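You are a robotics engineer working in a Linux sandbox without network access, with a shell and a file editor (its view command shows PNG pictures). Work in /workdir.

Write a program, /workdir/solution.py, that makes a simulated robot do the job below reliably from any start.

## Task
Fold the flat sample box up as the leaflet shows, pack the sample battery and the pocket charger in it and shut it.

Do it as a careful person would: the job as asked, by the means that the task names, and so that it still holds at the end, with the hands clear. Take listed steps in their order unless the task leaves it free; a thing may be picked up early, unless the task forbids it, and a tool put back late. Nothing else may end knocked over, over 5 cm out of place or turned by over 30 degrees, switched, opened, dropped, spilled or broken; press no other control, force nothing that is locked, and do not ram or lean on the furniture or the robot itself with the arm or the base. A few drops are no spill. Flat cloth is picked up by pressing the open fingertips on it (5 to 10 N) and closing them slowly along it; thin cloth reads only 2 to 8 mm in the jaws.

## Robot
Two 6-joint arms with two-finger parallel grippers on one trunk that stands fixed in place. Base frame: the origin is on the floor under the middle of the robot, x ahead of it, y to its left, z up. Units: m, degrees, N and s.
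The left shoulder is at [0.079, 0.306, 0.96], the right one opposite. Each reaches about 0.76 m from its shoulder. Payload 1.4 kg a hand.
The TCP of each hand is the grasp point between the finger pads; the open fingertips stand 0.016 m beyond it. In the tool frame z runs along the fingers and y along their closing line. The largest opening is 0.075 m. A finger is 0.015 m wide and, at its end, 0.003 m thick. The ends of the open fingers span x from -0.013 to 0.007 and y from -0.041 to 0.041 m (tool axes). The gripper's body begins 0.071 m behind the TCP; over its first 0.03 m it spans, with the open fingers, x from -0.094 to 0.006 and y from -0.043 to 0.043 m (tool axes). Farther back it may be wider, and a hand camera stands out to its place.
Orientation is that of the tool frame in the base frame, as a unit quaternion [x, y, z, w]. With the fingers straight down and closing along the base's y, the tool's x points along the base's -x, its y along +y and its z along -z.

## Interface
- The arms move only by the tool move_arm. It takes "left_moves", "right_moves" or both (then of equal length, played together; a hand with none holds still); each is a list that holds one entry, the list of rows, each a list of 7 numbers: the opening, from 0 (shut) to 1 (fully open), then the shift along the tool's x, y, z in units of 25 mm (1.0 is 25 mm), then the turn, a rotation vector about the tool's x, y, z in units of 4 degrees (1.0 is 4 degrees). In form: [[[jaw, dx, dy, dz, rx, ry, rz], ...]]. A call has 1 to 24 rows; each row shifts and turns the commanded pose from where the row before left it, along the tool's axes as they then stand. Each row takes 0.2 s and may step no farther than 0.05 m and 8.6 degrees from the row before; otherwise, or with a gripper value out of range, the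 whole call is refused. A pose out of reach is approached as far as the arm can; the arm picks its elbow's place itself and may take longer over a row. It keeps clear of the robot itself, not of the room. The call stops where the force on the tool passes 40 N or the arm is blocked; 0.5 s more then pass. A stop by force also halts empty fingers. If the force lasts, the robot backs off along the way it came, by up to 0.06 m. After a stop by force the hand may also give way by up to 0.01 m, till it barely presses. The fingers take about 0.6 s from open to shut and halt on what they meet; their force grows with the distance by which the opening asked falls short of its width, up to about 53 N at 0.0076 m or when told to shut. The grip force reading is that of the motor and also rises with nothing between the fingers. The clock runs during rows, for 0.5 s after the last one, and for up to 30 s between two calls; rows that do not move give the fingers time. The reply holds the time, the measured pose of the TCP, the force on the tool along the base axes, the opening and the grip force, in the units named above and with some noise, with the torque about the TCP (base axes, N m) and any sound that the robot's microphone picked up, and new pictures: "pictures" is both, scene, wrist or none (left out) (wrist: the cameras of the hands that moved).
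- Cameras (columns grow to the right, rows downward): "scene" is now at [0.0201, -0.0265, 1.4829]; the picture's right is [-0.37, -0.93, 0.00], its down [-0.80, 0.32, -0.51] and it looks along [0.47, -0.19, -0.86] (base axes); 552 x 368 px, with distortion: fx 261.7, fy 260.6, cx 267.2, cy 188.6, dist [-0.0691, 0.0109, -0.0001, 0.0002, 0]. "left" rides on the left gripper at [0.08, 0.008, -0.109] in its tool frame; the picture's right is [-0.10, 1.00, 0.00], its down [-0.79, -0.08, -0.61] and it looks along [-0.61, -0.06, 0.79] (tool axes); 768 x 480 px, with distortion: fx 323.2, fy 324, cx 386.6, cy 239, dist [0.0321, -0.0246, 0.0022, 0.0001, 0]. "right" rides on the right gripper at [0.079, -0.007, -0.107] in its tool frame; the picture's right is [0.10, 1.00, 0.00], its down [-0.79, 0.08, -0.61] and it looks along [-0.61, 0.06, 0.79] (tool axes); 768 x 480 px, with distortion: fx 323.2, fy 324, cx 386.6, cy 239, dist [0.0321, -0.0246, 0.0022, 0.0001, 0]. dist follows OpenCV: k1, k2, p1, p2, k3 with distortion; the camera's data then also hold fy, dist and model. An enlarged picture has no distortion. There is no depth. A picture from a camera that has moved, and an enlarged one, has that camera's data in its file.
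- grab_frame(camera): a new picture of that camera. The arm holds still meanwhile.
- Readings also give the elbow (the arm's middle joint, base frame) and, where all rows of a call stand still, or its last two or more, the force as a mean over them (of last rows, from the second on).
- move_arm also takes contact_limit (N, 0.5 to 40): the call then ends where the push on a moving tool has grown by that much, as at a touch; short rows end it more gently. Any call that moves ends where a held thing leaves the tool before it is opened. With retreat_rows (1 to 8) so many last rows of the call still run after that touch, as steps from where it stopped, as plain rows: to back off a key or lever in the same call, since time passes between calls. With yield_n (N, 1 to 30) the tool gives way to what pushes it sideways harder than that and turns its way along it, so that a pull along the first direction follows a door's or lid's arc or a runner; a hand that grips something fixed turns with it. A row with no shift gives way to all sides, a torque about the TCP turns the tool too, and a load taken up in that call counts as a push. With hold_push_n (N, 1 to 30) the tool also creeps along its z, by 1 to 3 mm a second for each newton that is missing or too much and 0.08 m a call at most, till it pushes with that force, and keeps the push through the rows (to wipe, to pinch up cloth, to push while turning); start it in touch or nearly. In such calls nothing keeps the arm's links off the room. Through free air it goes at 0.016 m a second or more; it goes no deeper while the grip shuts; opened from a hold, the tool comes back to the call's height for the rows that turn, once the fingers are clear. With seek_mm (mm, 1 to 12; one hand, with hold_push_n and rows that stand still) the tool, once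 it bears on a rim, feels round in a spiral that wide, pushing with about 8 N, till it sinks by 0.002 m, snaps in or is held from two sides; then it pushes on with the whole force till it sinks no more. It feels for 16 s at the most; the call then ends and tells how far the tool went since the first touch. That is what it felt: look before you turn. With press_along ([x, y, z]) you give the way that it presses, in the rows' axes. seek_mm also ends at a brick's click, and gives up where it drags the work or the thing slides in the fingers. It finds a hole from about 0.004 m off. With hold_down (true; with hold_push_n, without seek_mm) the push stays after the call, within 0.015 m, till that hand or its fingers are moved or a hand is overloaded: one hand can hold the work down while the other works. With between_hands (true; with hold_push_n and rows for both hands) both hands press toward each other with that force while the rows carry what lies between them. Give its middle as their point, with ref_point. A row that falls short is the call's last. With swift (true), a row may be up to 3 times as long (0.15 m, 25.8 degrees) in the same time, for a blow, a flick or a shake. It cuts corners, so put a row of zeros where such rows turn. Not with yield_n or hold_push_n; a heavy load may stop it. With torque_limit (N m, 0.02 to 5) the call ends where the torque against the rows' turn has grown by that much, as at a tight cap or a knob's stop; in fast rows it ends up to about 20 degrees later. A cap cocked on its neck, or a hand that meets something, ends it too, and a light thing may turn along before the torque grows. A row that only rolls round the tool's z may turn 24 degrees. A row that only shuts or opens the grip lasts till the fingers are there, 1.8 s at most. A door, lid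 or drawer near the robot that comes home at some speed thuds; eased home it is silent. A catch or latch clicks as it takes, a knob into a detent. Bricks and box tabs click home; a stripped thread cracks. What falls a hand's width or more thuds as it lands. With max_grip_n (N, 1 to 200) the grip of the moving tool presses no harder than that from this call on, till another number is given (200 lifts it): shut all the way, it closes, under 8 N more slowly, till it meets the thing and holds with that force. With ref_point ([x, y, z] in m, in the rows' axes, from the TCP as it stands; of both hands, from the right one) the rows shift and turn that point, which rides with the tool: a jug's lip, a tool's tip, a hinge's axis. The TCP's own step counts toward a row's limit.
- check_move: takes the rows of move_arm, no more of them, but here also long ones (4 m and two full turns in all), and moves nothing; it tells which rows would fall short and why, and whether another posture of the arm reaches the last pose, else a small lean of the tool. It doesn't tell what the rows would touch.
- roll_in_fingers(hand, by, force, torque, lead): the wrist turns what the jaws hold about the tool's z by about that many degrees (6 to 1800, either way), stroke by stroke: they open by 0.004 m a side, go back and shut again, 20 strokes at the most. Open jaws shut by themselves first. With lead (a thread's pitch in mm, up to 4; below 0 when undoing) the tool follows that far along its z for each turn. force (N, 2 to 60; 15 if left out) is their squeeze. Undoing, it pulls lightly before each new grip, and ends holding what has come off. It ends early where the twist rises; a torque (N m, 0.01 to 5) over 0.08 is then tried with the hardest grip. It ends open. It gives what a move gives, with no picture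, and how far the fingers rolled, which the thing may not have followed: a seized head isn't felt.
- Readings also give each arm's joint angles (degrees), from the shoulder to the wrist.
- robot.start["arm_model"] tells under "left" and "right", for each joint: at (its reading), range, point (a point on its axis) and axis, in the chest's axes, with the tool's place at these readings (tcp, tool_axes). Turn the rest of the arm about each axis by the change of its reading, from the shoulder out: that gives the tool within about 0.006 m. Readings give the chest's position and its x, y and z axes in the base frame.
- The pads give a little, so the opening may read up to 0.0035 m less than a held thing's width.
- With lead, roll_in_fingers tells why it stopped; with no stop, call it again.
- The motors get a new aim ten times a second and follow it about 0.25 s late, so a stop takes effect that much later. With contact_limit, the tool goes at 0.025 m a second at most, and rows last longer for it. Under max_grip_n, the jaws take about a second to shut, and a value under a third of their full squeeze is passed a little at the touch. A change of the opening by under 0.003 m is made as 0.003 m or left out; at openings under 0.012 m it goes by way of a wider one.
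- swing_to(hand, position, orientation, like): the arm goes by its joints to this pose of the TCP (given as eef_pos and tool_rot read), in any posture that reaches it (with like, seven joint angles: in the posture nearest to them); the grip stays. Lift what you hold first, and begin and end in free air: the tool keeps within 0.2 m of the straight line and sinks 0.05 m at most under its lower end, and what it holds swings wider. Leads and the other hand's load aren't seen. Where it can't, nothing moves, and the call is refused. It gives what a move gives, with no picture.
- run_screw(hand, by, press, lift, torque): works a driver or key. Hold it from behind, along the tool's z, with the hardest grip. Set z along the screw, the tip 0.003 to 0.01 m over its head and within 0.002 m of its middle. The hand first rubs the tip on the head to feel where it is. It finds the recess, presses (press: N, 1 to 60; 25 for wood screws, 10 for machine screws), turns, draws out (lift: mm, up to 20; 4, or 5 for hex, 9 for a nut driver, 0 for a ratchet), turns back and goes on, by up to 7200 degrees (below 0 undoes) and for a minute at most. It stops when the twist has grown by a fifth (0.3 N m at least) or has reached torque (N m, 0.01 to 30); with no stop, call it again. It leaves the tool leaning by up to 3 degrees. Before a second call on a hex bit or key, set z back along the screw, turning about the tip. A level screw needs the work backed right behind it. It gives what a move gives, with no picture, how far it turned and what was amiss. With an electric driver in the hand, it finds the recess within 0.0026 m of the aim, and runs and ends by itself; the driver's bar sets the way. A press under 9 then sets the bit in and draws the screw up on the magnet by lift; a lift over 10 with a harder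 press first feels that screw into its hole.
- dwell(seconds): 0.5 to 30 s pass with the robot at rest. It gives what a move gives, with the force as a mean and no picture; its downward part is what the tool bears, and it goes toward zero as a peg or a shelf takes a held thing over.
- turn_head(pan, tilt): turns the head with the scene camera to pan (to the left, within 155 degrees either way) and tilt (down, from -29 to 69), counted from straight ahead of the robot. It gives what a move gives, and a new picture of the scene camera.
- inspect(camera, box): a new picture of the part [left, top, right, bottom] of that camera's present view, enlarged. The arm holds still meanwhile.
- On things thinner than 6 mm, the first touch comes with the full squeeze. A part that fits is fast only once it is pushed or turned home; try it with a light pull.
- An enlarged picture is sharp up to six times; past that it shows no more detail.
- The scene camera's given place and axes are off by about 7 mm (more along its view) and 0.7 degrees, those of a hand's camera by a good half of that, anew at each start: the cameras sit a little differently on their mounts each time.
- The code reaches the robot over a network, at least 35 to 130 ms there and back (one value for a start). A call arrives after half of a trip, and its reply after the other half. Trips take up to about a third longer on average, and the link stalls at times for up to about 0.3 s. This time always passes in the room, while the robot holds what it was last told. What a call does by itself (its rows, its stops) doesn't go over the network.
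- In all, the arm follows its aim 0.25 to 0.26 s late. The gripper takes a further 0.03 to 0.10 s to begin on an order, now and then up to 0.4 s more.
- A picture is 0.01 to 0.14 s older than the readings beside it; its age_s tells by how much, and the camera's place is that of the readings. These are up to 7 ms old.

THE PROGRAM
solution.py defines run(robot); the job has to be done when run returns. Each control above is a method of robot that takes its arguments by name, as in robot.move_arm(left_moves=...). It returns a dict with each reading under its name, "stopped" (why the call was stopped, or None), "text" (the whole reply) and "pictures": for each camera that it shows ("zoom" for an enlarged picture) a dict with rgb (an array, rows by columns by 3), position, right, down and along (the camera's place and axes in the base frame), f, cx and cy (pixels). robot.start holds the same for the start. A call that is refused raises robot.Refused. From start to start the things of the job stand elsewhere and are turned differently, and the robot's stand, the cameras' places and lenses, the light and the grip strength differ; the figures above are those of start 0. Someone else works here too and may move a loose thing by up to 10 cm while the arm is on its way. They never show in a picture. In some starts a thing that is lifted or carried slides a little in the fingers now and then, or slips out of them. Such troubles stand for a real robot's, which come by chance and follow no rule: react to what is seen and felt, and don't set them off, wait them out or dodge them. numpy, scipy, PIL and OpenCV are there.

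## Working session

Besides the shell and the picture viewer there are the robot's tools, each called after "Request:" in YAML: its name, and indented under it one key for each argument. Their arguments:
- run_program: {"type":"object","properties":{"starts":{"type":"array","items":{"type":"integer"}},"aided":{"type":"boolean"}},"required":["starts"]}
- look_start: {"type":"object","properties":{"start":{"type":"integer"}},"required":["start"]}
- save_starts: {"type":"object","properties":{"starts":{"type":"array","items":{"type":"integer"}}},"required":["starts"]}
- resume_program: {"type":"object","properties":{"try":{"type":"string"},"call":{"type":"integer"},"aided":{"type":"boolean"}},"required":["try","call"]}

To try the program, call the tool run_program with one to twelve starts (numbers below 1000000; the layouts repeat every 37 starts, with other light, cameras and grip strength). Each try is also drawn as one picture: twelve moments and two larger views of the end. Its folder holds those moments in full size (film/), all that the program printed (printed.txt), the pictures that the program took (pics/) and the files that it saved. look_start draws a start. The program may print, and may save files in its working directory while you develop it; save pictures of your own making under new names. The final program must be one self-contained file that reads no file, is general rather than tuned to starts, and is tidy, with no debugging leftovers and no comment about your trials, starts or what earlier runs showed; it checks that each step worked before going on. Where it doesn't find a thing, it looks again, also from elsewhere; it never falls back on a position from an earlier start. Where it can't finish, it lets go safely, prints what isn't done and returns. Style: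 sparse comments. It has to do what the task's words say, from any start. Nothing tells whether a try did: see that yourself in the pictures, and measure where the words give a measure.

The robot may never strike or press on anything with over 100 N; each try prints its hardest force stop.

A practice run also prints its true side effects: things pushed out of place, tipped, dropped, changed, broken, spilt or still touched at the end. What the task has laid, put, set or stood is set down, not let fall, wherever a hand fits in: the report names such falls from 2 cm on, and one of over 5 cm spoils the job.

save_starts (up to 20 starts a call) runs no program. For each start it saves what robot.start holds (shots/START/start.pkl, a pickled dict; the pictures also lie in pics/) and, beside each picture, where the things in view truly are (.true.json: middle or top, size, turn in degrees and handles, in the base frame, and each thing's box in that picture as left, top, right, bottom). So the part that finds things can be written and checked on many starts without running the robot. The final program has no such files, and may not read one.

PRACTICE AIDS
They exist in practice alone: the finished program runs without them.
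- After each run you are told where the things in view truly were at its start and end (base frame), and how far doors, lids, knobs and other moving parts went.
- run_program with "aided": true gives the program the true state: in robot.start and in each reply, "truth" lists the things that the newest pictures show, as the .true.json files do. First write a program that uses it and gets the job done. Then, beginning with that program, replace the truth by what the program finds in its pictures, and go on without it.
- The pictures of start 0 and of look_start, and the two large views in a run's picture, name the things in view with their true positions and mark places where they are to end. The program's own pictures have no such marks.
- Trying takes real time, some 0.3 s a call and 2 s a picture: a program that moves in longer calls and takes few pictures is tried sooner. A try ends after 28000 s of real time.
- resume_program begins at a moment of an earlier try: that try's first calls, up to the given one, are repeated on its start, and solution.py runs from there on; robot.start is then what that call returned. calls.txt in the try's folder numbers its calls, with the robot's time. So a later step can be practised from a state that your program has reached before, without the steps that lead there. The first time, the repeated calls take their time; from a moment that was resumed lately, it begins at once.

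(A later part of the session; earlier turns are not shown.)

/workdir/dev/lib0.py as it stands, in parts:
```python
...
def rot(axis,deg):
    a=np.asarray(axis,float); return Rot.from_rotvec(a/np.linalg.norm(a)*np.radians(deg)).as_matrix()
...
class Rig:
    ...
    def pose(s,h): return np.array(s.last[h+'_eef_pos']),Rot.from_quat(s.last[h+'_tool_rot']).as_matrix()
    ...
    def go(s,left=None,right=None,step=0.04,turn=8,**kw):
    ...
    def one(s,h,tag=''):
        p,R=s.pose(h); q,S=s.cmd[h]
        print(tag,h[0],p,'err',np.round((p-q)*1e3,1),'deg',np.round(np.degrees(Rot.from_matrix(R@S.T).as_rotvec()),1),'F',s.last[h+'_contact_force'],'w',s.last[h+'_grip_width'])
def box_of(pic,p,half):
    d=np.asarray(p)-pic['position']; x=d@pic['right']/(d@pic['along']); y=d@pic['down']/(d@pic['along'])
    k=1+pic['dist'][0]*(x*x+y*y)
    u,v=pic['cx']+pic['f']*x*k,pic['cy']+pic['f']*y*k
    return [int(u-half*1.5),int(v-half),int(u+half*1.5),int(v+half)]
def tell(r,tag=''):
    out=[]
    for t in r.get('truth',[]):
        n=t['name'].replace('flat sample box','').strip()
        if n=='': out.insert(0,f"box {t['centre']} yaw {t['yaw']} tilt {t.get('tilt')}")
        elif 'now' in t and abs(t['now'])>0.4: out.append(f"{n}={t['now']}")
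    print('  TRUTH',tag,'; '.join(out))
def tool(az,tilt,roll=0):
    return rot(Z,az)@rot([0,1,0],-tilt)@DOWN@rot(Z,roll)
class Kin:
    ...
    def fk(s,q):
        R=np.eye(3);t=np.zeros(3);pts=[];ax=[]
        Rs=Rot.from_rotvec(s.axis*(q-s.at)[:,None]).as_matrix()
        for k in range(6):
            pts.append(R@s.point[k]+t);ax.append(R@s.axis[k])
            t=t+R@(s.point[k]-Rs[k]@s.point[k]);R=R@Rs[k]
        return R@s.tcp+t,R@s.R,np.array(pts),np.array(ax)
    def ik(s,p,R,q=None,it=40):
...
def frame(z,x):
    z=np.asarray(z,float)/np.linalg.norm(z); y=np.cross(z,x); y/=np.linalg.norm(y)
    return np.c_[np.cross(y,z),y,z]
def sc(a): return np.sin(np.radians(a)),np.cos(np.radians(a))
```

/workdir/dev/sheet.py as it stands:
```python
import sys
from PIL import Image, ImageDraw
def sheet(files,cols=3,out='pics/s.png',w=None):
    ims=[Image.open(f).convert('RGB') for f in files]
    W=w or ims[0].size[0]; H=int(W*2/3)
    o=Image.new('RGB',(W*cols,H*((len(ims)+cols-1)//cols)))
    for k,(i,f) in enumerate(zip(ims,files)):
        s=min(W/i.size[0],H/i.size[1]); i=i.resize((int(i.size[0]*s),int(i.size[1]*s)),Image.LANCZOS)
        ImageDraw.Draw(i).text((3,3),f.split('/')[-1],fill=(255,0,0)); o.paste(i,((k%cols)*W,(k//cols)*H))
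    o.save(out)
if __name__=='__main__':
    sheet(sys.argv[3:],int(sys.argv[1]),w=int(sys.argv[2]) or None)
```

Request:
run_program:
  starts: [11]
  aided: true

```text
start 11: the program ran to its end; ended at 64 s after 56 calls; force stops 0; side effects: sb box is still touched; picture: runs/010_start11/film.png
truly, at the start (base frame, m): flat sample box middle [0.477, -0.061, 0.741], turned -6.0 degrees; sample battery middle [0.59, 0.262, 0.748], turned 86.0 degrees; flat sample box inside top [0.477, -0.059, 0.743], turned -6.0 degrees; pocket charger middle [0.574, -0.478, 0.749], turned 84.0 degrees; flat sample box left front ear middle [0.352, -0.142, 0.741], turned to -0.0 degrees (shut 90.0, open 0.0); flat sample box inner wall middle [0.461, -0.22, 0.741], turned to -0.0 degrees (shut 90.0, open 0.0); flat sample box wall top middle [0.464, -0.189, 0.741], turned to -0.0 degrees (shut 90.0, open 0.0); flat sample box front wall middle [0.467, -0.156, 0.741], turned to -0.0 degrees (shut 90.0, open 0.0); flat sample box left side middle [0.361, -0.05, 0.741], turned to -0.0 degrees (shut 90.0, open 0.0); flat sample box right front ear middle [0.582, -0.165, 0.741], turned to -0.0 degrees (shut 90.0, open 0.0); flat sample box left back ear middle [0.371, 0.043, 0.741], turned to 0.0 degrees (shut 90.0, open 0.0); flat sample box back wall middle [0.486, 0.034, 0.741], turned to -0.0 degrees (shut 90.0, open 0.0); flat sample box right side middle [0.592, -0.073, 0.741], turned to -0.0 degrees (shut 90.0, open 0.0); flat sample box lid flap middle [0.504, 0.21, 0.741], turned to -0.0 degrees (shut 90.0, open 0.0); flat sample box left lid wing middle [0.393, 0.138, 0.741], turned to 0.0 degrees (shut 90.0, open 0.0); flat sample box right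 back ear middle [0.601, 0.02, 0.741], turned to 0.0 degrees (shut 90.0, open 0.0)
truly, at the end (base frame, m): flat sample box middle [0.487, -0.037, 0.741], turned 13.0 degrees; sample battery middle [0.59, 0.262, 0.748], turned 86.0 degrees; flat sample box inside top [0.487, -0.035, 0.743], turned 13.0 degrees; pocket charger middle [0.574, -0.478, 0.749], turned 84.0 degrees; flat sample box left side middle [0.375, -0.064, 0.742], turned to 0.5 degrees (shut 90.0, open 0.0); flat sample box back wall middle [0.465, 0.056, 0.741], turned to 0.0 degrees (shut 90.0, open 0.0); flat sample box left back ear middle [0.354, 0.026, 0.742], turned to 0.0 degrees (shut 90.0, open 0.0); flat sample box left front ear middle [0.397, -0.154, 0.742], turned to 0.0 degrees (shut 90.0, open 0.0); flat sample box front wall middle [0.51, -0.13, 0.741], turned to -0.0 degrees (shut 90.0, open 0.0); flat sample box wall top middle [0.517, -0.162, 0.742], turned to 0.0 degrees (shut 90.0, open 0.0); flat sample box lid middle [0.444, 0.144, 0.742], turned to -0.0 degrees (shut 90.0, open 0.0); flat sample box left lid wing middle [0.343, 0.123, 0.742], turned to 0.0 degrees (shut 90.0, open 0.0); flat sample box right side middle [0.6, -0.01, 0.742], turned to 0.0 degrees (shut 90.0, open 0.0); flat sample box right back ear middle [0.578, 0.08, 0.742], turned to 0.4 degrees (shut 90.0, open 0.0); flat sample box inner wall middle [0.525, -0.193, 0.742], turned to 0.0 degrees (shut 90.0, open 0.0); flat sample box right front ear middle [0.621, -0.1, 0.742], turned to 0.0 degrees (shut 90.0, open 0.0)
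truly, parts that move: flat sample box left front ear turns from 90 (shut) to 0 (open) degrees: -0 at the start, -0 to -0 on the way, 0 at the end; flat sample box inner wall turns from 90 (shut) to 0 (open) degrees: -0 at the start, -0 to -0 on the way, 0 at the end; flat sample box wall top turns from 90 (shut) to 0 (open) degrees: -0 at the start, -0 to -0 on the way, 0 at the end; flat sample box front wall turns from 90 (shut) to 0 (open) degrees: -0 at the start, -0.1 to -0 on the way, -0 at the end; flat sample box left side turns from 90 (shut) to 0 (open) degrees: -0 at the start, -0 to 14 on the way, 0.5 at the end; flat sample box right front ear turns from 90 (shut) to 0 (open) degrees: -0 at the start, -0 to -0 on the way, 0 at the end; flat sample box left back ear turns from 90 (shut) to 0 (open) degrees: 0 at the start, 0 to 0 on the way, 0 at the end; flat sample box back wall turns from 90 (shut) to 0 (open) degrees: -0 at the start, -0 to 0.4 on the way, 0 at the end
38] err [-13.9  -3.  -13.8] deg [-1.3  3.1  0.9] F [-1.1, 0.1, -3.8] w 0.0
[-0.1304 -0.0347  0.0122] [0.16, -0.12, 0.0]
  TRUTH a45 box [0.468, -0.061, 0.742] yaw -6.0 tilt 0; left side=11.0
a 60 r [ 0.315  -0.0908  0.7678] err [-18.4  -6.1 -16.5] deg [-1.8  3.9  0.9] F [-2.7, 0.3, -4.4] w 0.0
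[-0.126  -0.0384  0.016 ] [0.13, -0.07, 0.01]
  TRUTH a60 box [0.47, -0.06, 0.742] yaw -4.0 tilt 0; left side=13.6
a 30 r [ 0.3106 -0.0878  0.7617] err [-7.5 -4.8 -7.2] deg [-1.5  1.9  0.2] F [0.6, -0.4, 0.5] w 0.0
[-0.1302 -0.0359  0.0103] [-0.07, 0.05, 0.02]
  TRUTH a30 box [0.469, -0.059, 0.741] yaw -4.0 tilt 0; left side=7.4
a 0 r [ 0.3124 -0.082   0.746 ] err [-0.1  0.4 -1.9] deg [-0.   0.2  0.1] F [-0.5, -1.0, 0.9] w 0.0
[-0.1287 -0.0296 -0.005 ] [-0.01, 0.01, 0.03]
  TRUTH a0 box [0.469, -0.059, 0.741] yaw -4.0 tilt 0
a 60 r [ 0.317  -0.0891  0.7682] err [-16.4  -4.4 -16.1] deg [-1.5  3.6  0.9] F [-1.6, 0.4, -4.1] w 0.0
[-0.1241 -0.0364  0.0165] [0.15, -0.07, -0.03]
  TRUTH a60 box [0.47, -0.059, 0.742] yaw -3.0 tilt 0; left side=14.0
a 90 r [ 0.3309 -0.1003  0.7686] err [-23.3 -13.3 -21.3] deg [-3.3  5.2  0.5] F [-4.9, -2.9, -2.0] w 0.0
[-0.1093 -0.0465  0.0164] [0.02, -0.04, 0.0]
  TRUTH a90 box [0.477, -0.052, 0.742] yaw 4.0 tilt 0; left side=13.3
a 120 r [ 0.3479 -0.1072  0.7618] err [-27.2 -17.9 -22.5] deg [-4.2  5.8 -0.3] F [-5.3, -3.8, -0.5] w 0.0
[-0.0916 -0.0518  0.0095] [-0.01, 0.03, 0.01]
  TRUTH a120 box [0.486, -0.04, 0.741] yaw 12.0 tilt 0; left side=6.8
a 140 r [ 0.3521 -0.1077  0.7543] err [-34.1 -17.2 -20.6] deg [-4.6  6.6  0.3] F [-12.6, -3.4, 9.3] w 0.0
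[-0.0876 -0.0519  0.0018] [-0.09, -0.02, -0.05]
  TRUTH a140 box [0.488, -0.037, 0.741] yaw 13.0 tilt 0; left side=0.8
a 90 r [ 0.3512 -0.0868  0.7854] err [-3.   0.2 -4.5] deg [-0.9  0.9  0.2] F [1.6, 0.8, -0.3] w 0.0
[-0.0897 -0.0303  0.0342] [-0.11, 0.15, 0.02]
  TRUTH a90 box [0.488, -0.037, 0.741] yaw 13.0 tilt 0; left side=0.5
a 60 r [ 0.3333 -0.0837  0.7823] err [-0.1  1.  -2. ] deg [-0.2  0.2  0.2] F [1.1, 0.8, -0.1] w 0.0
[-0.1077 -0.0291  0.0313] [-0.02, 0.01, 0.06]
  TRUTH a60 box [0.488, -0.037, 0.741] yaw 13.0 tilt 0; left side=0.5
a 30 r [ 0.3187 -0.0812  0.7701] err [0.6 1.8 1.2] deg [ 0.1 -0.1  0.2] F [0.9, 0.3, 1.3] w 0.0
[-0.1225 -0.0281  0.0192] [-0.03, 0.05, 0.06]
  TRUTH a30 box [0.488, -0.037, 0.741] yaw 13.0 tilt 0; left side=0.5
  TRUTH rel box [0.488, -0.037, 0.741] yaw 13.0 tilt 0; left side=0.5
  TRUTH rel10 box [0.487, -0.037, 0.741] yaw 13.0 tilt 0; left side=0.5
```

```bash
cd /workdir; head -14 runs/010*/printed.txt
```

```text
 l [ 0.4396 -0.0335  0.7635] err [ 1.3 -5.3 26.1] deg [-1.   0.   0.3] F [-1.4, 1.0, 10.8] w 0.0
 l [ 0.4241 -0.0338  0.7644] err [ 34.7 -18.1  27. ] deg [-4.8 -7.5 -0. ] F [6.8, -3.1, 3.3] w 0.0
  TRUTH dragged box [0.469, -0.061, 0.741] yaw -6.0 tilt 0
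 r [ 0.279  -0.0808  0.7998] err [ 2.8 -2.4 -1.1] deg [ 0.1  0.1 -0.3] F [-3.4, -3.8, 3.3] w 0.0
SHORT right hand out of reach, approached as far as the arm can row 7 (row 7: the arm would meet the robot's body; short by 0.004 m and 0.0 degrees)
 r [ 0.2766 -0.0793  0.7514] err [0. 0. 0.] deg [0. 0. 0.] F [-1.3, 0.8, 5.5] w 0.0
[-0.1646 -0.0309  0.0004]
 r [ 0.3123 -0.0829  0.7311] err [-0.7 -0.5  0.2] deg [-0.2 -0.  -0.1] F [-1.4, -0.4, 2.0] w 0.0
[-0.1286 -0.0306 -0.0199]
  TRUTH edge box [0.468, -0.061, 0.741] yaw -6.0 tilt 0
a 0 r [ 0.3102 -0.083   0.7443] err [-2.3 -0.6 -3.6] deg [-0.4  0.3  0. ] F [1.7, -0.6, -1.5] w 0.0
[-0.1308 -0.031  -0.0068] [0.03, -0.02, -0.01]
  TRUTH a0 box [0.468, -0.061, 0.741] yaw -6.0 tilt 0; left side=1.1
a 15 r [ 0.3095 -0.0837  0.7515] err [-4.4 -1.2 -7.3] deg [-0.9  0.9  0.2] F [-0.4, -0.1, -2.3] w 0.0
```

```bash
cd /workdir; cat >> dev/lib0.py <<'E'
TIP=np.array([-0.003,0,0.016])
BODYR=np.array([0.035,0.01,0.02,0.035,0.04,0.02,0.02,0.028,0.025,0.012,0.026,0.048])
def balls(k,q):
    p,R,pts,ax=k.fk(q)
    return np.array([pts[3],pts[4],pts[5],(pts[4]+pts[3])/2,pts[3]*0.7+pts[2]*0.3,p+R@[-0.083,0.03,-0.085],p+R@[-0.083,-0.03,-0.085],p+R@[-0.005,0.03,-0.085],p+R@[-0.005,-0.03,-0.085],p+R@[0.08,0,-0.11],p,pts[4]-ax[4]*0.04])
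def margins(k,tip,R):
    q,e=k.ik(tip-R@TIP,R,np.radians([30,50,70,50,90,0.]))
    X=balls(k,q); dx=X[:,0]-0.166;dz=X[:,2]-0.868
    body=(np.hypot(np.maximum(dx,0),np.maximum(dz,0))+np.minimum(np.maximum(dx,dz),0)-BODYR).min()
    table=(X[:,2]-0.74-np.array([.04,.04,.035,.04,.04,.015,.015,.015,.015,.018,-1,.04])).min()
    return e,body,table,np.degrees(q)
def boxpose(r):
    for t in r['truth']:
        if t['name']=='flat sample box':
            O=np.array(t['centre']);O[2]=0.74; return O,rot(Z,t['yaw'])
E
cat > dev/s1.py <<'E'
import pickle,sys
sys.path.insert(0,'dev'); from lib0 import *
k=Kin(pickle.load(open('shots/11/start.pkl','rb')),'right')
for az in (30,45,60,75,90):
  for tilt in (45,55,65,75):
    for roll in (-90,90):
        e,b,t,q=margins(k,np.array([0.295,-0.09,0.73]),tool(az,tilt,roll))
        if e<1e-3 and b>-0.01: print(az,tilt,roll,round(b,3),round(t,3),q.round())
E
python3 dev/s1.py
```

```text
30 45 90 -0.002 0.025 [ 37.  43. 167. -75.  95.  95.]
45 45 90 -0.005 0.025 [ 27.  41. 164. -69.  78.  77.]
60 45 -90 -0.007 0.025 [  41.   42.  167.  -73.   77. -103.]
60 45 90 0.001 0.025 [ 21.  37. 158. -53.  63.  60.]
60 55 90 -0.006 0.008 [ 17.  51. 160. -77.  56.  62.]
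75 45 90 0.014 0.025 [ 17.  36. 148. -32.  53.  42.]
75 55 90 0.01 0.008 [ 13.  45. 150. -49.  44.  43.]
75 65 90 0.007 -0.009 [ 10.  56. 150. -68.  35.  47.]
90 45 90 0.034 0.025 [ 16.  38. 136. -10.  47.  23.]
90 55 90 0.034 0.008 [ 12.  44. 137. -17.  37.  21.]
90 65 90 0.034 -0.01 [  9.  51. 136. -26.  27.  21.]
90 75 90 0.034 -0.028 [  7.  59. 135. -38.  17.  25.]
```

```bash
cd /workdir; cat > dev/e3.py <<'E'
def run(robot):
    g=Rig(robot)
    r=robot.turn_head(pan=0,tilt=60); scn=r['pictures']['scene']
    O=np.array([0.477,-0.061,0.74]);Bx=rot(Z,-6.3)
    def snap(tag,p=[0.42,-0.06,0.78],half=55):
        nonlocal O,Bx
        r=robot.inspect(camera='scene',box=box_of(scn,p,half)); tell(r,tag); O,Bx=boxpose(r)
    def P(x,y,z,R): return O+Bx@[x,y,z]-R@TIP
    def tip(h):
        p,S=g.pose(h); return Bx.T@(p+S@TIP-O)
    L=tool(-75,25,0)
    g.go(left=[(P(-0.04,0.01,0.06,L),L,0)],right=[([0.35,-0.25,0.88],tool(30,10),0)],max_grip_n=10)
    g.go(left=[(P(-0.04,0.01,0.02,L),L,0)])
    g.go(left=[(P(-0.04,0.014,-0.002,L),L,0)],step=0.008)
    for i in range(5):
        p,_=g.cmd['left']; d=np.array([0.452,-0.061,0.74])-O
        g.go(left=[(p+d,L,0)],step=0.008); snap('drag');g.one('left')
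        if O[0]<0.455: break
    p,_=g.pose('left'); g.go(left=[(p+[0,0,-0.01],L),(p+[0,0,0.02],L)],step=0.01)
    snap('free')
    g.go(left=[(P(-0.03,0.02,0.03,L),L,0),(P(-0.03,0.026,-0.025,L),L,0)],step=0.01); g.one('left')
    snap('held')
    R=tool(75,52,90)
    g.go(right=[(P(-0.165,-0.02,0.05,R),R)]);g.one('right')
    g.go(right=[(P(-0.165,-0.02,-0.018,R),R)],step=0.008);g.one('right');print(tip('right'))
    g.go(right=[(P(-0.128,-0.02,-0.018,R),R)],step=0.005); g.one('right');print(tip('right'))
    snap('edge')
    def arc(a,rr): return (P(-0.0865-rr*np.cos(np.radians(a)),-0.02,-0.003+rr*np.sin(np.radians(a)),R),R)
    for a in (0,20,40,60,0,60,90,120,140,90,30):
        g.go(right=[arc(a,0.044)],step=0.005); g.one('right','a %d'%a);print(tip('right'))
        snap('a%d'%a)
    g.go(right=[arc(30,0.09)],step=0.01)
    snap('rel')
    robot.dwell(seconds=10);snap('rel10')
E
cat dev/lib0.py dev/e3.py > solution.py
```

```text
(no output)
```

Request:
run_program:
  starts: [11]
  aided: true

```text
start 11: the program ran to its end; ended at 50 s after 44 calls; force stops 0; side effects: sb box is still touched; picture: runs/011_start11/film.png
truly, at the start (base frame, m): flat sample box middle [0.477, -0.061, 0.741], turned -6.0 degrees; sample battery middle [0.59, 0.262, 0.748], turned 86.0 degrees; flat sample box inside top [0.477, -0.059, 0.743], turned -6.0 degrees; pocket charger middle [0.574, -0.478, 0.749], turned 84.0 degrees; flat sample box left front ear middle [0.352, -0.142, 0.741], turned to -0.0 degrees (shut 90.0, open 0.0); flat sample box inner wall middle [0.461, -0.22, 0.741], turned to -0.0 degrees (shut 90.0, open 0.0); flat sample box wall top middle [0.464, -0.189, 0.741], turned to -0.0 degrees (shut 90.0, open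 0.0); flat sample box front wall middle [0.467, -0.156, 0.741], turned to -0.0 degrees (shut 90.0, open 0.0); flat sample box left side middle [0.361, -0.05, 0.741], turned to -0.0 degrees (shut 90.0, open 0.0); flat sample box right front ear middle [0.582, -0.165, 0.741], turned to -0.0 degrees (shut 90.0, open 0.0); flat sample box left back ear middle [0.371, 0.043, 0.741], turned to 0.0 degrees (shut 90.0, open 0.0); flat sample box back wall middle [0.486, 0.034, 0.741], turned to -0.0 degrees (shut 90.0, open 0.0); flat sample box right side middle [0.592, -0.073, 0.741], turned to -0.0 degrees (shut 90.0, open 0.0); flat sample box lid flap middle [0.504, 0.21, 0.741], turned to -0.0 degrees (shut 90.0, open 0.0); flat sample box left lid wing middle [0.393, 0.138, 0.741], turned to 0.0 degrees (shut 90.0, open 0.0); flat sample box right back ear middle [0.601, 0.02, 0.741], turned to 0.0 degrees (shut 90.0, open 0.0)
truly, at the end (base frame, m): flat sample box middle [0.455, -0.067, 0.741], turned -7.0 degrees; sample battery middle [0.59, 0.262, 0.748], turned 86.0 degrees; flat sample box left side middle [0.34, -0.053, 0.741], turned to -0.0 degrees (shut 90.0, open 0.0); flat sample box back wall middle [0.466, 0.028, 0.741], turned to 0.0 degrees (shut 90.0, open 0.0); flat sample box left front ear middle [0.329, -0.145, 0.741], turned to -0.0 degrees (shut 90.0, open 0.0); flat sample box left back ear middle [0.351, 0.039, 0.742], turned to 0.1 degrees (shut 90.0, open 0.0); flat sample box front wall middle [0.443, -0.162, 0.742], turned to -0.0 degrees (shut 90.0, open 0.0); flat sample box right side middle [0.57, -0.081, 0.742], turned to 0.0 degrees (shut 90.0, open 0.0); flat sample box lid middle [0.477, 0.118, 0.742], turned to -0.0 degrees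 (shut 90.0, open 0.0); flat sample box right back ear middle [0.581, 0.011, 0.742], turned to 0.0 degrees (shut 90.0, open 0.0); flat sample box wall top middle [0.44, -0.194, 0.742], turned to 0.0 degrees (shut 90.0, open 0.0); flat sample box left lid wing middle [0.375, 0.133, 0.742], turned to 0.0 degrees (shut 90.0, open 0.0); flat sample box right front ear middle [0.558, -0.173, 0.742], turned to 0.0 degrees (shut 90.0, open 0.0); flat sample box inner wall middle [0.436, -0.226, 0.742], turned to -0.0 degrees (shut 90.0, open 0.0); flat sample box right lid wing middle [0.58, 0.109, 0.742], turned to 0.0 degrees (shut 90.0, open 0.0); flat sample box lid flap middle [0.487, 0.203, 0.742], turned to 0.0 degrees (shut 90.0, open 0.0)
truly, parts that move: flat sample box left front ear turns from 90 (shut) to 0 (open) degrees: -0 at the start, -0 to -0 on the way, -0 at the end; flat sample box inner wall turns from 90 (shut) to 0 (open) degrees: -0 at the start, -0 to -0 on the way, -0 at the end; flat sample box wall top turns from 90 (shut) to 0 (open) degrees: -0 at the start, -0 to -0 on the way, 0 at the end; flat sample box front wall turns from 90 (shut) to 0 (open) degrees: -0 at the start, -0 to -0 on the way, -0 at the end; flat sample box left side turns from 90 (shut) to 0 (open) degrees: -0 at the start, -0.1 to -0 on the way, -0 at the end; flat sample box right front ear turns from 90 (shut) to 0 (open) degrees: -0 at the start, -0 to -0 on the way, 0 at the end; flat sample box left back ear turns from 90 (shut) to 0 (open) degrees: 0 at the start, 0 to 0.1 on the way, 0.1 at the end; flat sample box back wall turns from 90 (shut) to 0 (open) degrees: -0 at the start, -0 to -0 on the way, 0 at the end
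 0 r [ 0.2832 -0.0775  0.8032] err [0. 0. 0.] deg [0. 0. 0.] F [0.3, -1.2, 0.9] w 0.0
[-0.1623 -0.0202  0.0533]
  TRUTH a0 box [0.454, -0.066, 0.741] yaw -7.0 tilt 0
SHORT right hand out of reach, approached as far as the arm can row 1 (row 1: the arm would meet the robot's body; short by 0.004 m and 0.0 degrees)
a 20 r [ 0.2831 -0.0775  0.8031] err [0. 0. 0.] deg [0. 0. 0.] F [0.2, -0.5, 1.2] w 0.0
[-0.1634 -0.0203  0.0532]
  TRUTH a20 box [0.454, -0.066, 0.741] yaw -7.0 tilt 0
SHORT right hand out of reach, approached as far as the arm can row 1 (row 1: the arm would meet the robot's body; short by 0.004 m and 0.0 degrees)
a 40 r [ 0.2834 -0.0787  0.8016] err [0. 0. 0.] deg [0. 0. 0.] F [-0.1, -0.1, 5.4] w 0.0
[-0.1629 -0.0215  0.0516]
  TRUTH a40 box [0.454, -0.066, 0.741] yaw -7.0 tilt 0
a 60 r [ 0.3363 -0.0822  0.786 ] err [-1.4  1.8  1. ] deg [ 0.3 -0.2  0.1] F [-3.3, -0.4, 2.5] w 0.0
[-0.1101 -0.0183  0.0362]
  TRUTH a60 box [0.454, -0.066, 0.741] yaw -7.0 tilt 0
a 0 r [ 0.3224 -0.0776  0.7576] err [ 6.5  3.7 10.7] deg [ 2.2 -1.1  0.4] F [0.1, -1.7, 5.6] w 0.0
[-0.1244 -0.0151  0.0083]
  TRUTH a0 box [0.454, -0.066, 0.741] yaw -7.0 tilt 0
a 60 r [ 0.3345 -0.0819  0.7833] err [-3.2  2.1 -1.7] deg [0.9 0.9 0.6] F [-0.1, 0.4, -1.7] w 0.0
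[-0.1123 -0.0181  0.0335]
  TRUTH a60 box [0.454, -0.066, 0.741] yaw -7.0 tilt 0
a 90 r [ 0.3585 -0.0847  0.7907] err [-1.   2.  -0.2] deg [ 0.7 -0.   0.2] F [-2.0, 0.3, 1.1] w 0.0
[-0.0878 -0.018   0.041 ]
  TRUTH a90 box [0.454, -0.066, 0.741] yaw -7.0 tilt 0
a 120 r [ 0.3808 -0.0867  0.7846] err [-0.6  2.7 -0.4] deg [0.3 0.  0.2] F [-5.9, -1.0, 3.7] w 0.0
[-0.0655 -0.0173  0.0348]
  TRUTH a120 box [0.454, -0.066, 0.741] yaw -7.0 tilt 0
a 140 r [ 0.3926 -0.0881  0.7749] err [-0.4  2.7 -0.2] deg [0.3 0.  0.2] F [-5.6, -1.3, 4.4] w 0.0
[-0.0536 -0.0173  0.0251]
  TRUTH a140 box [0.454, -0.066, 0.741] yaw -7.0 tilt 0
a 90 r [ 0.3577 -0.0864  0.7878] err [-1.8  0.3 -3.1] deg [0.6 0.7 0.4] F [1.6, 0.4, -1.4] w 0.0
[-0.0886 -0.0198  0.038 ]
  TRUTH a90 box [0.454, -0.066, 0.741] yaw -7.0 tilt 0
a 30 r [ 0.3218 -0.0808  0.7705] err [0.1 1.3 1.6] deg [0.7 0.  0.4] F [1.9, -2.3, 3.7] w 0.0
[-0.1248 -0.0186  0.0208]
  TRUTH a30 box [0.454, -0.066, 0.741] yaw -7.0 tilt 0
SHORT right hand out of reach, approached as far as the arm can row 5 (row 5: the arm would meet the robot's body; short by 0.008 m and 0.0 degrees)
  TRUTH rel box [0.454, -0.067, 0.741] yaw -7.0 tilt 0
  TRUTH rel10 box [0.455, -0.067, 0.741] yaw -7.0 tilt 0
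```

```bash
cd /workdir; d=$(ls -d runs/* | tail -1); head -30 $d/printed.txt;  python3 dev/sheet.py 3 0 $(ls $d/pics/*_zoom.png | tail -14 | sed -n '1p;3p;5p;8p;9p;10p')
```

```text
  TRUTH drag box [0.474, -0.062, 0.741] yaw -6.0 tilt 0
 l [ 0.4313 -0.0383  0.7646] err [20.  -4.8 13.4] deg [-1.6 -4.1  0.4] F [4.6, -0.8, 1.5] w 0.0
  TRUTH drag box [0.458, -0.065, 0.742] yaw -6.0 tilt 0
 l [ 0.4107 -0.0415  0.7647] err [21.4 -9.  13.5] deg [-2.1 -4.3  0.4] F [5.9, -3.1, 0.5] w 0.0
  TRUTH drag box [0.452, -0.064, 0.741] yaw -7.0 tilt 0
 l [ 0.4045 -0.04    0.7646] err [ 21.2 -11.5  13.4] deg [-2.3 -4.4  0.2] F [5.8, -4.2, 0.4] w 0.0
  TRUTH free box [0.452, -0.065, 0.742] yaw -7.0 tilt 0
 l [ 0.4238 -0.0316  0.7621] err [ 0.9 -5.2 33.9] deg [-0.7 -0.2  0.1] F [-3.2, 1.6, 14.0] w 0.0
  TRUTH held box [0.453, -0.066, 0.741] yaw -7.0 tilt 0
 r [ 0.2843 -0.0771  0.804 ] err [3.7 0.  4.1] deg [-0.6 -0.9 -0. ] F [-0.1, -0.6, 4.8] w 0.0
SHORT right hand out of reach, approached as far as the arm can row 1 (row 1: the arm would meet the robot's body; short by 0.009 m and 0.0 degrees)
 r [ 0.2842 -0.0771  0.804 ] err [0. 0. 0.] deg [0. 0. 0.] F [0.7, 0.1, 1.3] w 0.0
[-0.1613 -0.0196  0.0541]
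SHORT right hand out of reach, approached as far as the arm can row 1 (row 1: the arm would meet the robot's body; short by 0.005 m and 0.0 degrees)
 r [ 0.2831 -0.0774  0.8031] err [0. 0. 0.] deg [0. 0. 0.] F [-2.2, -2.0, 0.9] w 0.0
[-0.1624 -0.0201  0.0532]
  TRUTH edge box [0.453, -0.066, 0.741] yaw -7.0 tilt 0
SHORT right hand out of reach, approached as far as the arm can row 1 (row 1: the arm would meet the robot's body; short by 0.005 m and 0.0 degrees)
a 0 r [ 0.2832 -0.0775  0.8032] err [0. 0. 0.] deg [0. 0. 0.] F [0.3, -1.2, 0.9] w 0.0
[-0.1623 -0.0202  0.0533]
  TRUTH a0 box [0.454, -0.066, 0.741] yaw -7.0 tilt 0
SHORT right hand out of reach, approached as far as the arm can row 1 (row 1: the arm would meet the robot's body; short by 0.004 m and 0.0 degrees)
a 20 r [ 0.2831 -0.0775  0.8031] err [0. 0. 0.] deg [0. 0. 0.] F [0.2, -0.5, 1.2] w 0.0
[-0.1634 -0.0203  0.0532]
  TRUTH a20 box [0.454, -0.066, 0.741] yaw -7.0 tilt 0
SHORT right hand out of reach, approached as far as the arm can row 1 (row 1: the arm would meet the robot's body; short by 0.004 m and 0.0 degrees)
a 40 r [ 0.2834 -0.0787  0.8016] err [0. 0. 0.] deg [0. 0. 0.] F [-0.1, -0.1, 5.4] w 0.0
[-0.1629 -0.0215  0.0516]
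  TRUTH a40 box [0.454, -0.066, 0.741] yaw -7.0 tilt 0
a 60 r [ 0.3363 -0.0822  0.786 ] err [-1.4  1.8  1. ] deg [ 0.3 -0.2  0.1] F [-3.3, -0.4, 2.5] w 0.0
```

View /workdir/pics/s.png

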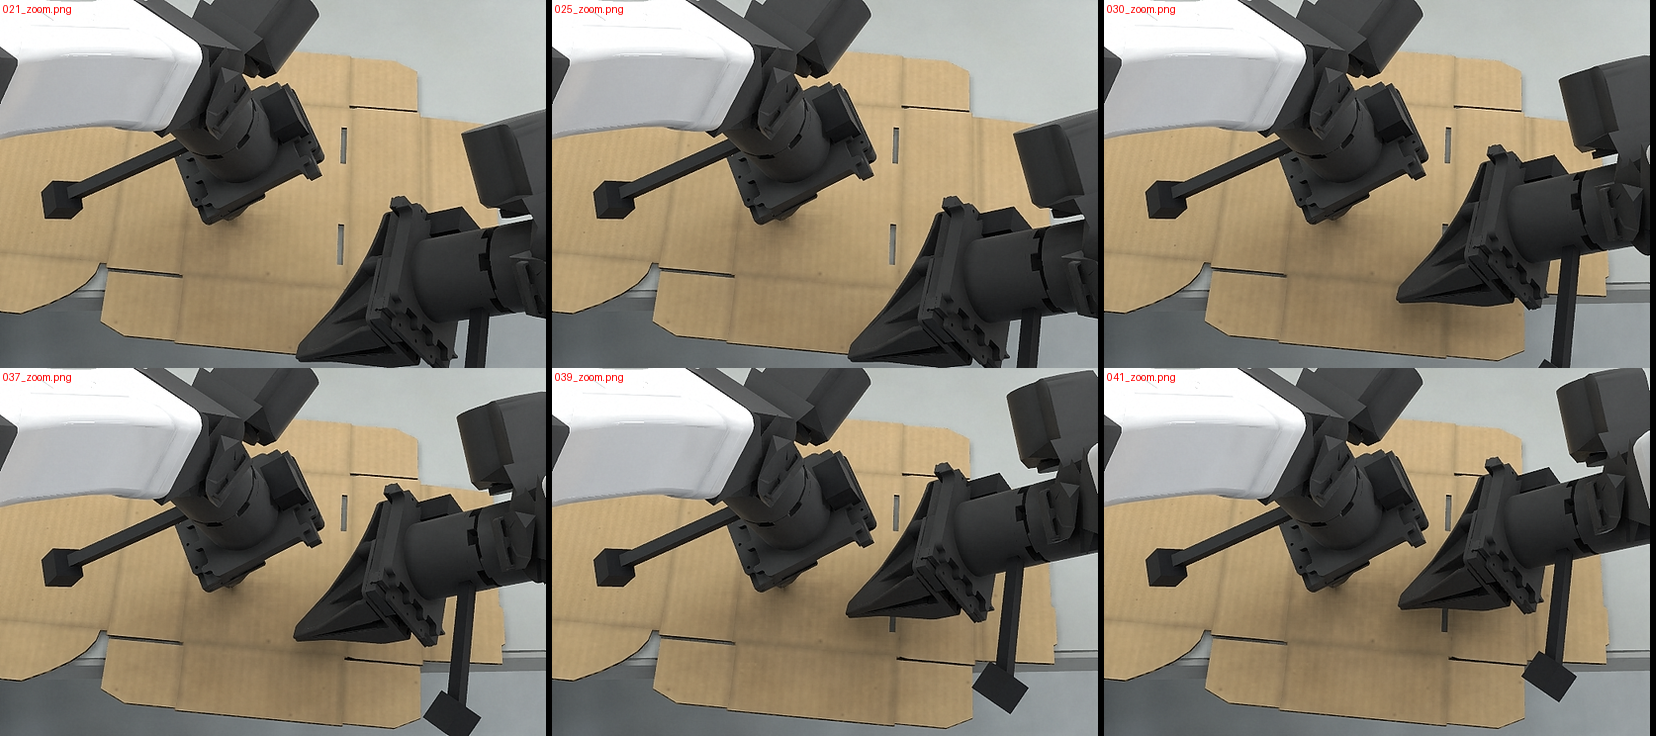

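```bash
cd /workdir; cat > dev/e3.py <<'E'
def run(robot):
    g=Rig(robot)
    r=robot.turn_head(pan=0,tilt=60); scn=r['pictures']['scene']
    O=np.array([0.477,-0.061,0.74]);Bx=rot(Z,-6.3)
    def snap(tag,p=[0.46,-0.17,0.78],half=55):
        nonlocal O,Bx
        r=robot.inspect(camera='scene',box=box_of(scn,p,half)); tell(r,tag)
    def P(x,y,z,R): return O+Bx@[x,y,z]-R@TIP
    def tip(h):
        p,S=g.pose(h); return Bx.T@(p+S@TIP-O)
    L=tool(-85,40,0)
    g.go(left=[(P(0,-0.02,0.06,L),L,0)],right=[([0.4,-0.3,0.88],tool(50,30,40),0)],max_grip_n=10)
    g.go(left=[(P(0,-0.02,0.025,L),L,0),(P(0,-0.012,-0.02,L),L,0)],step=0.01); g.one('left')
    R=tool(84,55,90)
    g.go(right=[(P(0,-0.215,0.05,R),R)]);g.one('right')
    g.go(right=[(P(0,-0.215,-0.008,R),R)],step=0.008);g.one('right');print(tip('right'))
    z0=tip('right')[2]
    g.go(right=[(P(0,-0.215,z0-0.003,R),R)])
    g.go(right=[(P(0,-0.18,z0-0.003,R),R)],step=0.005); g.one('right');print(tip('right'))
    snap('edge')
    def arc(a,rr): return (P(0,-0.0665-rr*np.cos(np.radians(a)),z0+rr*np.sin(np.radians(a)),R),R)
    for a,rr in ((8,.113),(16,.112),(24,.11),(32,.108),(45,.105),(60,.10),(75,.098),(90,.095),(60,.1),(30,.11)):
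        g.go(right=[arc(a,rr)],step=0.005); g.one('right','a %d'%a)
        snap('a%d'%a)
    g.go(right=[arc(20,0.16)],step=0.01)
    snap('rel')
    robot.dwell(seconds=10);snap('rel10')
E
cat dev/lib0.py dev/e3.py > solution.py
```

```text
(no output)
```

Request:
run_program:
  starts: [11]
  aided: true

```text
start 11: the program ran to its end; ended at 45 s after 32 calls; force stops 0; side effects: sb box is still touched; picture: runs/012_start11/film.png
truly, at the start (base frame, m): flat sample box middle [0.477, -0.061, 0.741], turned -6.0 degrees; sample battery middle [0.59, 0.262, 0.748], turned 86.0 degrees; flat sample box inside top [0.477, -0.059, 0.743], turned -6.0 degrees; pocket charger middle [0.574, -0.478, 0.749], turned 84.0 degrees; flat sample box left front ear middle [0.352, -0.142, 0.741], turned to -0.0 degrees (shut 90.0, open 0.0); flat sample box inner wall middle [0.461, -0.22, 0.741], turned to -0.0 degrees (shut 90.0, open 0.0); flat sample box wall top middle [0.464, -0.189, 0.741], turned to -0.0 degrees (shut 90.0, open 0.0); flat sample box front wall middle [0.467, -0.156, 0.741], turned to -0.0 degrees (shut 90.0, open 0.0); flat sample box left side middle [0.361, -0.05, 0.741], turned to -0.0 degrees (shut 90.0, open 0.0); flat sample box right front ear middle [0.582, -0.165, 0.741], turned to -0.0 degrees (shut 90.0, open 0.0); flat sample box left back ear middle [0.371, 0.043, 0.741], turned to 0.0 degrees (shut 90.0, open 0.0); flat sample box back wall middle [0.486, 0.034, 0.741], turned to -0.0 degrees (shut 90.0, open 0.0); flat sample box right side middle [0.592, -0.073, 0.741], turned to -0.0 degrees (shut 90.0, open 0.0); flat sample box lid flap middle [0.504, 0.21, 0.741], turned to -0.0 degrees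 (shut 90.0, open 0.0); flat sample box left lid wing middle [0.393, 0.138, 0.741], turned to 0.0 degrees (shut 90.0, open 0.0); flat sample box right back ear middle [0.601, 0.02, 0.741], turned to 0.0 degrees (shut 90.0, open 0.0)
truly, at the end (base frame, m): flat sample box middle [0.488, -0.065, 0.741], turned -5.0 degrees; sample battery middle [0.59, 0.262, 0.748], turned 86.0 degrees; flat sample box inside top [0.488, -0.064, 0.743], turned -5.0 degrees; pocket charger middle [0.574, -0.478, 0.749], turned 84.0 degrees; flat sample box inner wall middle [0.473, -0.225, 0.742], turned to -0.1 degrees (shut 90.0, open 0.0); flat sample box front wall middle [0.479, -0.161, 0.742], turned to 0.2 degrees (shut 90.0, open 0.0); flat sample box back wall middle [0.497, 0.03, 0.741], turned to 0.0 degrees (shut 90.0, open 0.0); flat sample box wall top middle [0.476, -0.193, 0.742], turned to -0.2 degrees (shut 90.0, open 0.0); flat sample box left side middle [0.373, -0.054, 0.742], turned to 0.0 degrees (shut 90.0, open 0.0); flat sample box right side middle [0.603, -0.076, 0.742], turned to 0.0 degrees (shut 90.0, open 0.0); flat sample box left front ear middle [0.365, -0.147, 0.742], turned to 0.0 degrees (shut 90.0, open 0.0); flat sample box right front ear middle [0.594, -0.168, 0.742], turned to 0.0 degrees (shut 90.0, open 0.0); flat sample box left back ear middle [0.382, 0.038, 0.742], turned to 0.0 degrees (shut 90.0, open 0.0); flat sample box right back ear middle [0.612, 0.016, 0.742], turned to 0.0 degrees (shut 90.0, open 0.0); flat sample box lid middle [0.506, 0.12, 0.741], turned to -0.0 degrees (shut 90.0, open 0.0); flat sample box left lid wing middle [0.403, 0.133, 0.742], turned to 0.0 degrees (shut 90.0, open 0.0)
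truly, parts that move: flat sample box left front ear turns from 90 (shut) to 0 (open) degrees: -0 at the start, -0 to -0 on the way, 0 at the end; flat sample box inner wall turns from 90 (shut) to 0 (open) degrees: -0 at the start, -0.1 to 4.4 on the way, -0.1 at the end; flat sample box wall top turns from 90 (shut) to 0 (open) degrees: -0 at the start, -0.2 to 4.8 on the way, -0.2 at the end; flat sample box front wall turns from 90 (shut) to 0 (open) degrees: -0 at the start, -0 to 5.3 on the way, 0.2 at the end; flat sample box left side turns from 90 (shut) to 0 (open) degrees: -0 at the start, -0 to -0 on the way, 0 at the end; flat sample box right front ear turns from 90 (shut) to 0 (open) degrees: -0 at the start, -0 to -0 on the way, 0 at the end; flat sample box left back ear turns from 90 (shut) to 0 (open) degrees: 0 at the start, 0 to 0 on the way, 0 at the end; flat sample box back wall turns from 90 (shut) to 0 (open) degrees: -0 at the start, -0 to -0 on the way, 0 at the end
 l [ 0.485  -0.0718  0.7647] err [ 10.4 -11.4  34.4] deg [-3.1 -1.9 -0.1] F [-7.4, 4.9, 9.4] w 0.0
 r [ 0.45   -0.2862  0.7999] err [0.9 1.2 0.7] deg [-0.2 -0.3  0.1] F [-4.2, 2.8, 2.0] w 0.0
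 r [ 0.4485 -0.2862  0.7431] err [-0.6  1.2  1.9] deg [-0.1  0.1  0.1] F [-5.6, 2.5, 3.2] w 0.0
[-0.0007 -0.2139 -0.0061]
 r [ 0.4537 -0.2663  0.744 ] err [  0.8 -13.7   3.9] deg [-0.1  0.1 -1.6] F [-6.8, -3.7, 4.9] w 0.0
[ 0.0027 -0.1936 -0.0052]
  TRUTH edge box [0.486, -0.069, 0.741] yaw -5.0 tilt 0
a 8 r [ 0.4541 -0.2653  0.7517] err [  1.  -14.3  -7.1] deg [-1.7 -0.5 -0.9] F [0.3, -5.7, -1.4] w 0.0004
  TRUTH a8 box [0.486, -0.069, 0.741] yaw -5.0 tilt 0; inner wall=0.8; wall top=1.0; front wall=1.4
a 16 r [ 0.4549 -0.262   0.7678] err [  1.4 -15.2  -6.1] deg [-2.  -1.1 -0.7] F [1.4, -6.1, -1.8] w 0.0004
  TRUTH a16 box [0.486, -0.068, 0.741] yaw -5.0 tilt 0; inner wall=4.4; wall top=4.8; front wall=5.3
a 24 r [ 0.4567 -0.2527  0.7816] err [  2.4 -13.   -6.2] deg [-2.  -0.8 -0.7] F [-5.7, 0.8, 1.5] w 0.0
  TRUTH a24 box [0.488, -0.065, 0.741] yaw -5.0 tilt 0
a 32 r [ 0.4543 -0.2326  0.7964] err [-1.  -1.7 -3.9] deg [-0.7  0.4  0. ] F [1.7, 0.1, -1.8] w 0.0
  TRUTH a32 box [0.488, -0.065, 0.741] yaw -5.0 tilt 0
a 45 r [ 0.4562 -0.2159  0.8142] err [-1.  -2.3 -3.1] deg [-0.5  0.5 -0.1] F [1.7, -1.4, -1.6] w 0.0
  TRUTH a45 box [0.488, -0.065, 0.741] yaw -5.0 tilt 0
a 60 r [ 0.4584 -0.1905  0.8261] err [-1.5 -1.  -3.6] deg [-0.5  0.5 -0.1] F [2.1, -1.1, -1.3] w 0.0
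  TRUTH a60 box [0.488, -0.065, 0.741] yaw -5.0 tilt 0
a 75 r [ 0.461  -0.1665  0.8342] err [-1.6 -1.5 -3.5] deg [-0.3  0.5 -0.1] F [2.1, -0.8, -1.7] w 0.0
  TRUTH a75 box [0.488, -0.065, 0.741] yaw -5.0 tilt 0
a 90 r [ 0.4646 -0.1404  0.8361] err [-0.7 -0.6 -2. ] deg [0.3 0.4 0. ] F [2.9, -1.0, -0.4] w 0.0
  TRUTH a90 box [0.488, -0.065, 0.741] yaw -5.0 tilt 0
a 60 r [ 0.4592 -0.1893  0.8312] err [-0.7  0.2  1.5] deg [-0.5 -0.2 -0.1] F [0.0, 0.9, -1.0] w 0.0
  TRUTH a60 box [0.488, -0.065, 0.741] yaw -5.0 tilt 0
a 30 r [ 0.456  -0.2335  0.8004] err [1.1 1.  2.3] deg [-0.5 -0.2 -0.1] F [-9.7, 5.3, 3.5] w 0.0
  TRUTH a30 box [0.488, -0.065, 0.741] yaw -5.0 tilt 0
  TRUTH rel box [0.488, -0.065, 0.741] yaw -5.0 tilt 0
  TRUTH rel10 box [0.488, -0.065, 0.741] yaw -5.0 tilt 0
```

```bash
cd /workdir; d=$(ls -d runs/* | tail -1); head -8 $d/printed.txt;  python3 dev/sheet.py 3 480 $(ls $d/pics/*_zoom.png | sed -n '1p;3p;5p;7p;9p;12p')
```

```text
 l [ 0.485  -0.0718  0.7647] err [ 10.4 -11.4  34.4] deg [-3.1 -1.9 -0.1] F [-7.4, 4.9, 9.4] w 0.0
 r [ 0.45   -0.2862  0.7999] err [0.9 1.2 0.7] deg [-0.2 -0.3  0.1] F [-4.2, 2.8, 2.0] w 0.0
 r [ 0.4485 -0.2862  0.7431] err [-0.6  1.2  1.9] deg [-0.1  0.1  0.1] F [-5.6, 2.5, 3.2] w 0.0
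[-0.0007 -0.2139 -0.0061]
 r [ 0.4537 -0.2663  0.744 ] err [  0.8 -13.7   3.9] deg [-0.1  0.1 -1.6] F [-6.8, -3.7, 4.9] w 0.0
[ 0.0027 -0.1936 -0.0052]
  TRUTH edge box [0.486, -0.069, 0.741] yaw -5.0 tilt 0
a 8 r [ 0.4541 -0.2653  0.7517] err [  1.  -14.3  -7.1] deg [-1.7 -0.5 -0.9] F [0.3, -5.7, -1.4] w 0.0004
```

View /workdir/pics/s.png

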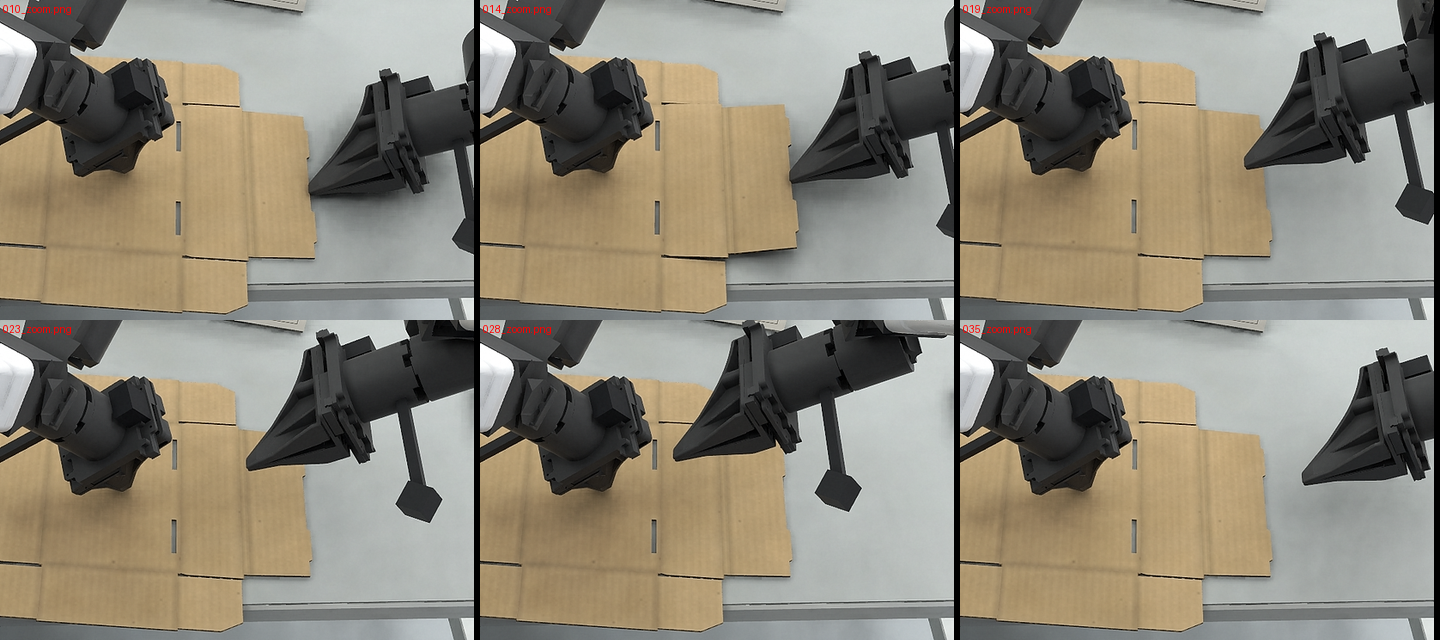

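```bash
cd /workdir; sed -n 1,18p runs/011_start11/calls.txt | tr '\n' ';'; cat > dev/e3.py <<'E'
def run(robot):
    g=Rig(robot)
    scn=robot.grab_frame(camera='scene')['pictures']['scene']
    O=Bx=None
    def snap(tag,p=[0.42,-0.06,0.78],half=55):
        nonlocal O,Bx
        r=robot.inspect(camera='scene',box=box_of(scn,p,half)); tell(r,tag); O,Bx=boxpose(r)
    def P(x,y,z,R): return O+Bx@[x,y,z]-R@TIP
    def tip(h):
        p,S=g.pose(h); return Bx.T@(p+S@TIP-O)
    snap('s')
    s,c=sc(35)
    R=Bx@frame([s,0.45,-c],[0,-1,0])
    g.go(right=[(P(-0.158,-0.02,0.06,R),R,0)]);g.one('right')
    g.go(right=[(P(-0.158,-0.02,0.0,R),R),(P(-0.15,-0.02,-0.025,R),R),(P(-0.128,-0.02,-0.025,R),R)],step=0.008);g.one('right');print(tip('right'))
    def arc(a,rr): return (P(-0.0865-rr*np.cos(np.radians(a)),-0.02,-0.003+rr*np.sin(np.radians(a)),R),R)
    for a in (0,20,40,60,90,0,60,90,120,140,90,30):
        g.go(right=[arc(a,0.036)],step=0.005); g.one('right','a %d'%a);print(tip('right'))
        snap('a%d'%a)
    g.go(right=[arc(0,0.07)],step=0.01)
    snap('rel')
    robot.dwell(seconds=10);snap('rel10')
E
cat dev/lib0.py dev/e3.py > solution.py
```

```text
1 1.1 s turn_head;2 4.6 s move_arm;3 5.7 s move_arm;4 6.9 s move_arm;5 8.2 s move_arm;6 8.3 s inspect;7 9.4 s move_arm;8 9.5 s inspect;9 10.2 s move_arm;10 10.3 s inspect;11 12.0 s move_arm;12 12.1 s inspect;13 14.2 s move_arm;14 14.3 s inspect;15 16.6 s move_arm;16 17.4 s move_arm;17 18.1 s move_arm;18 18.2 s inspect;
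```

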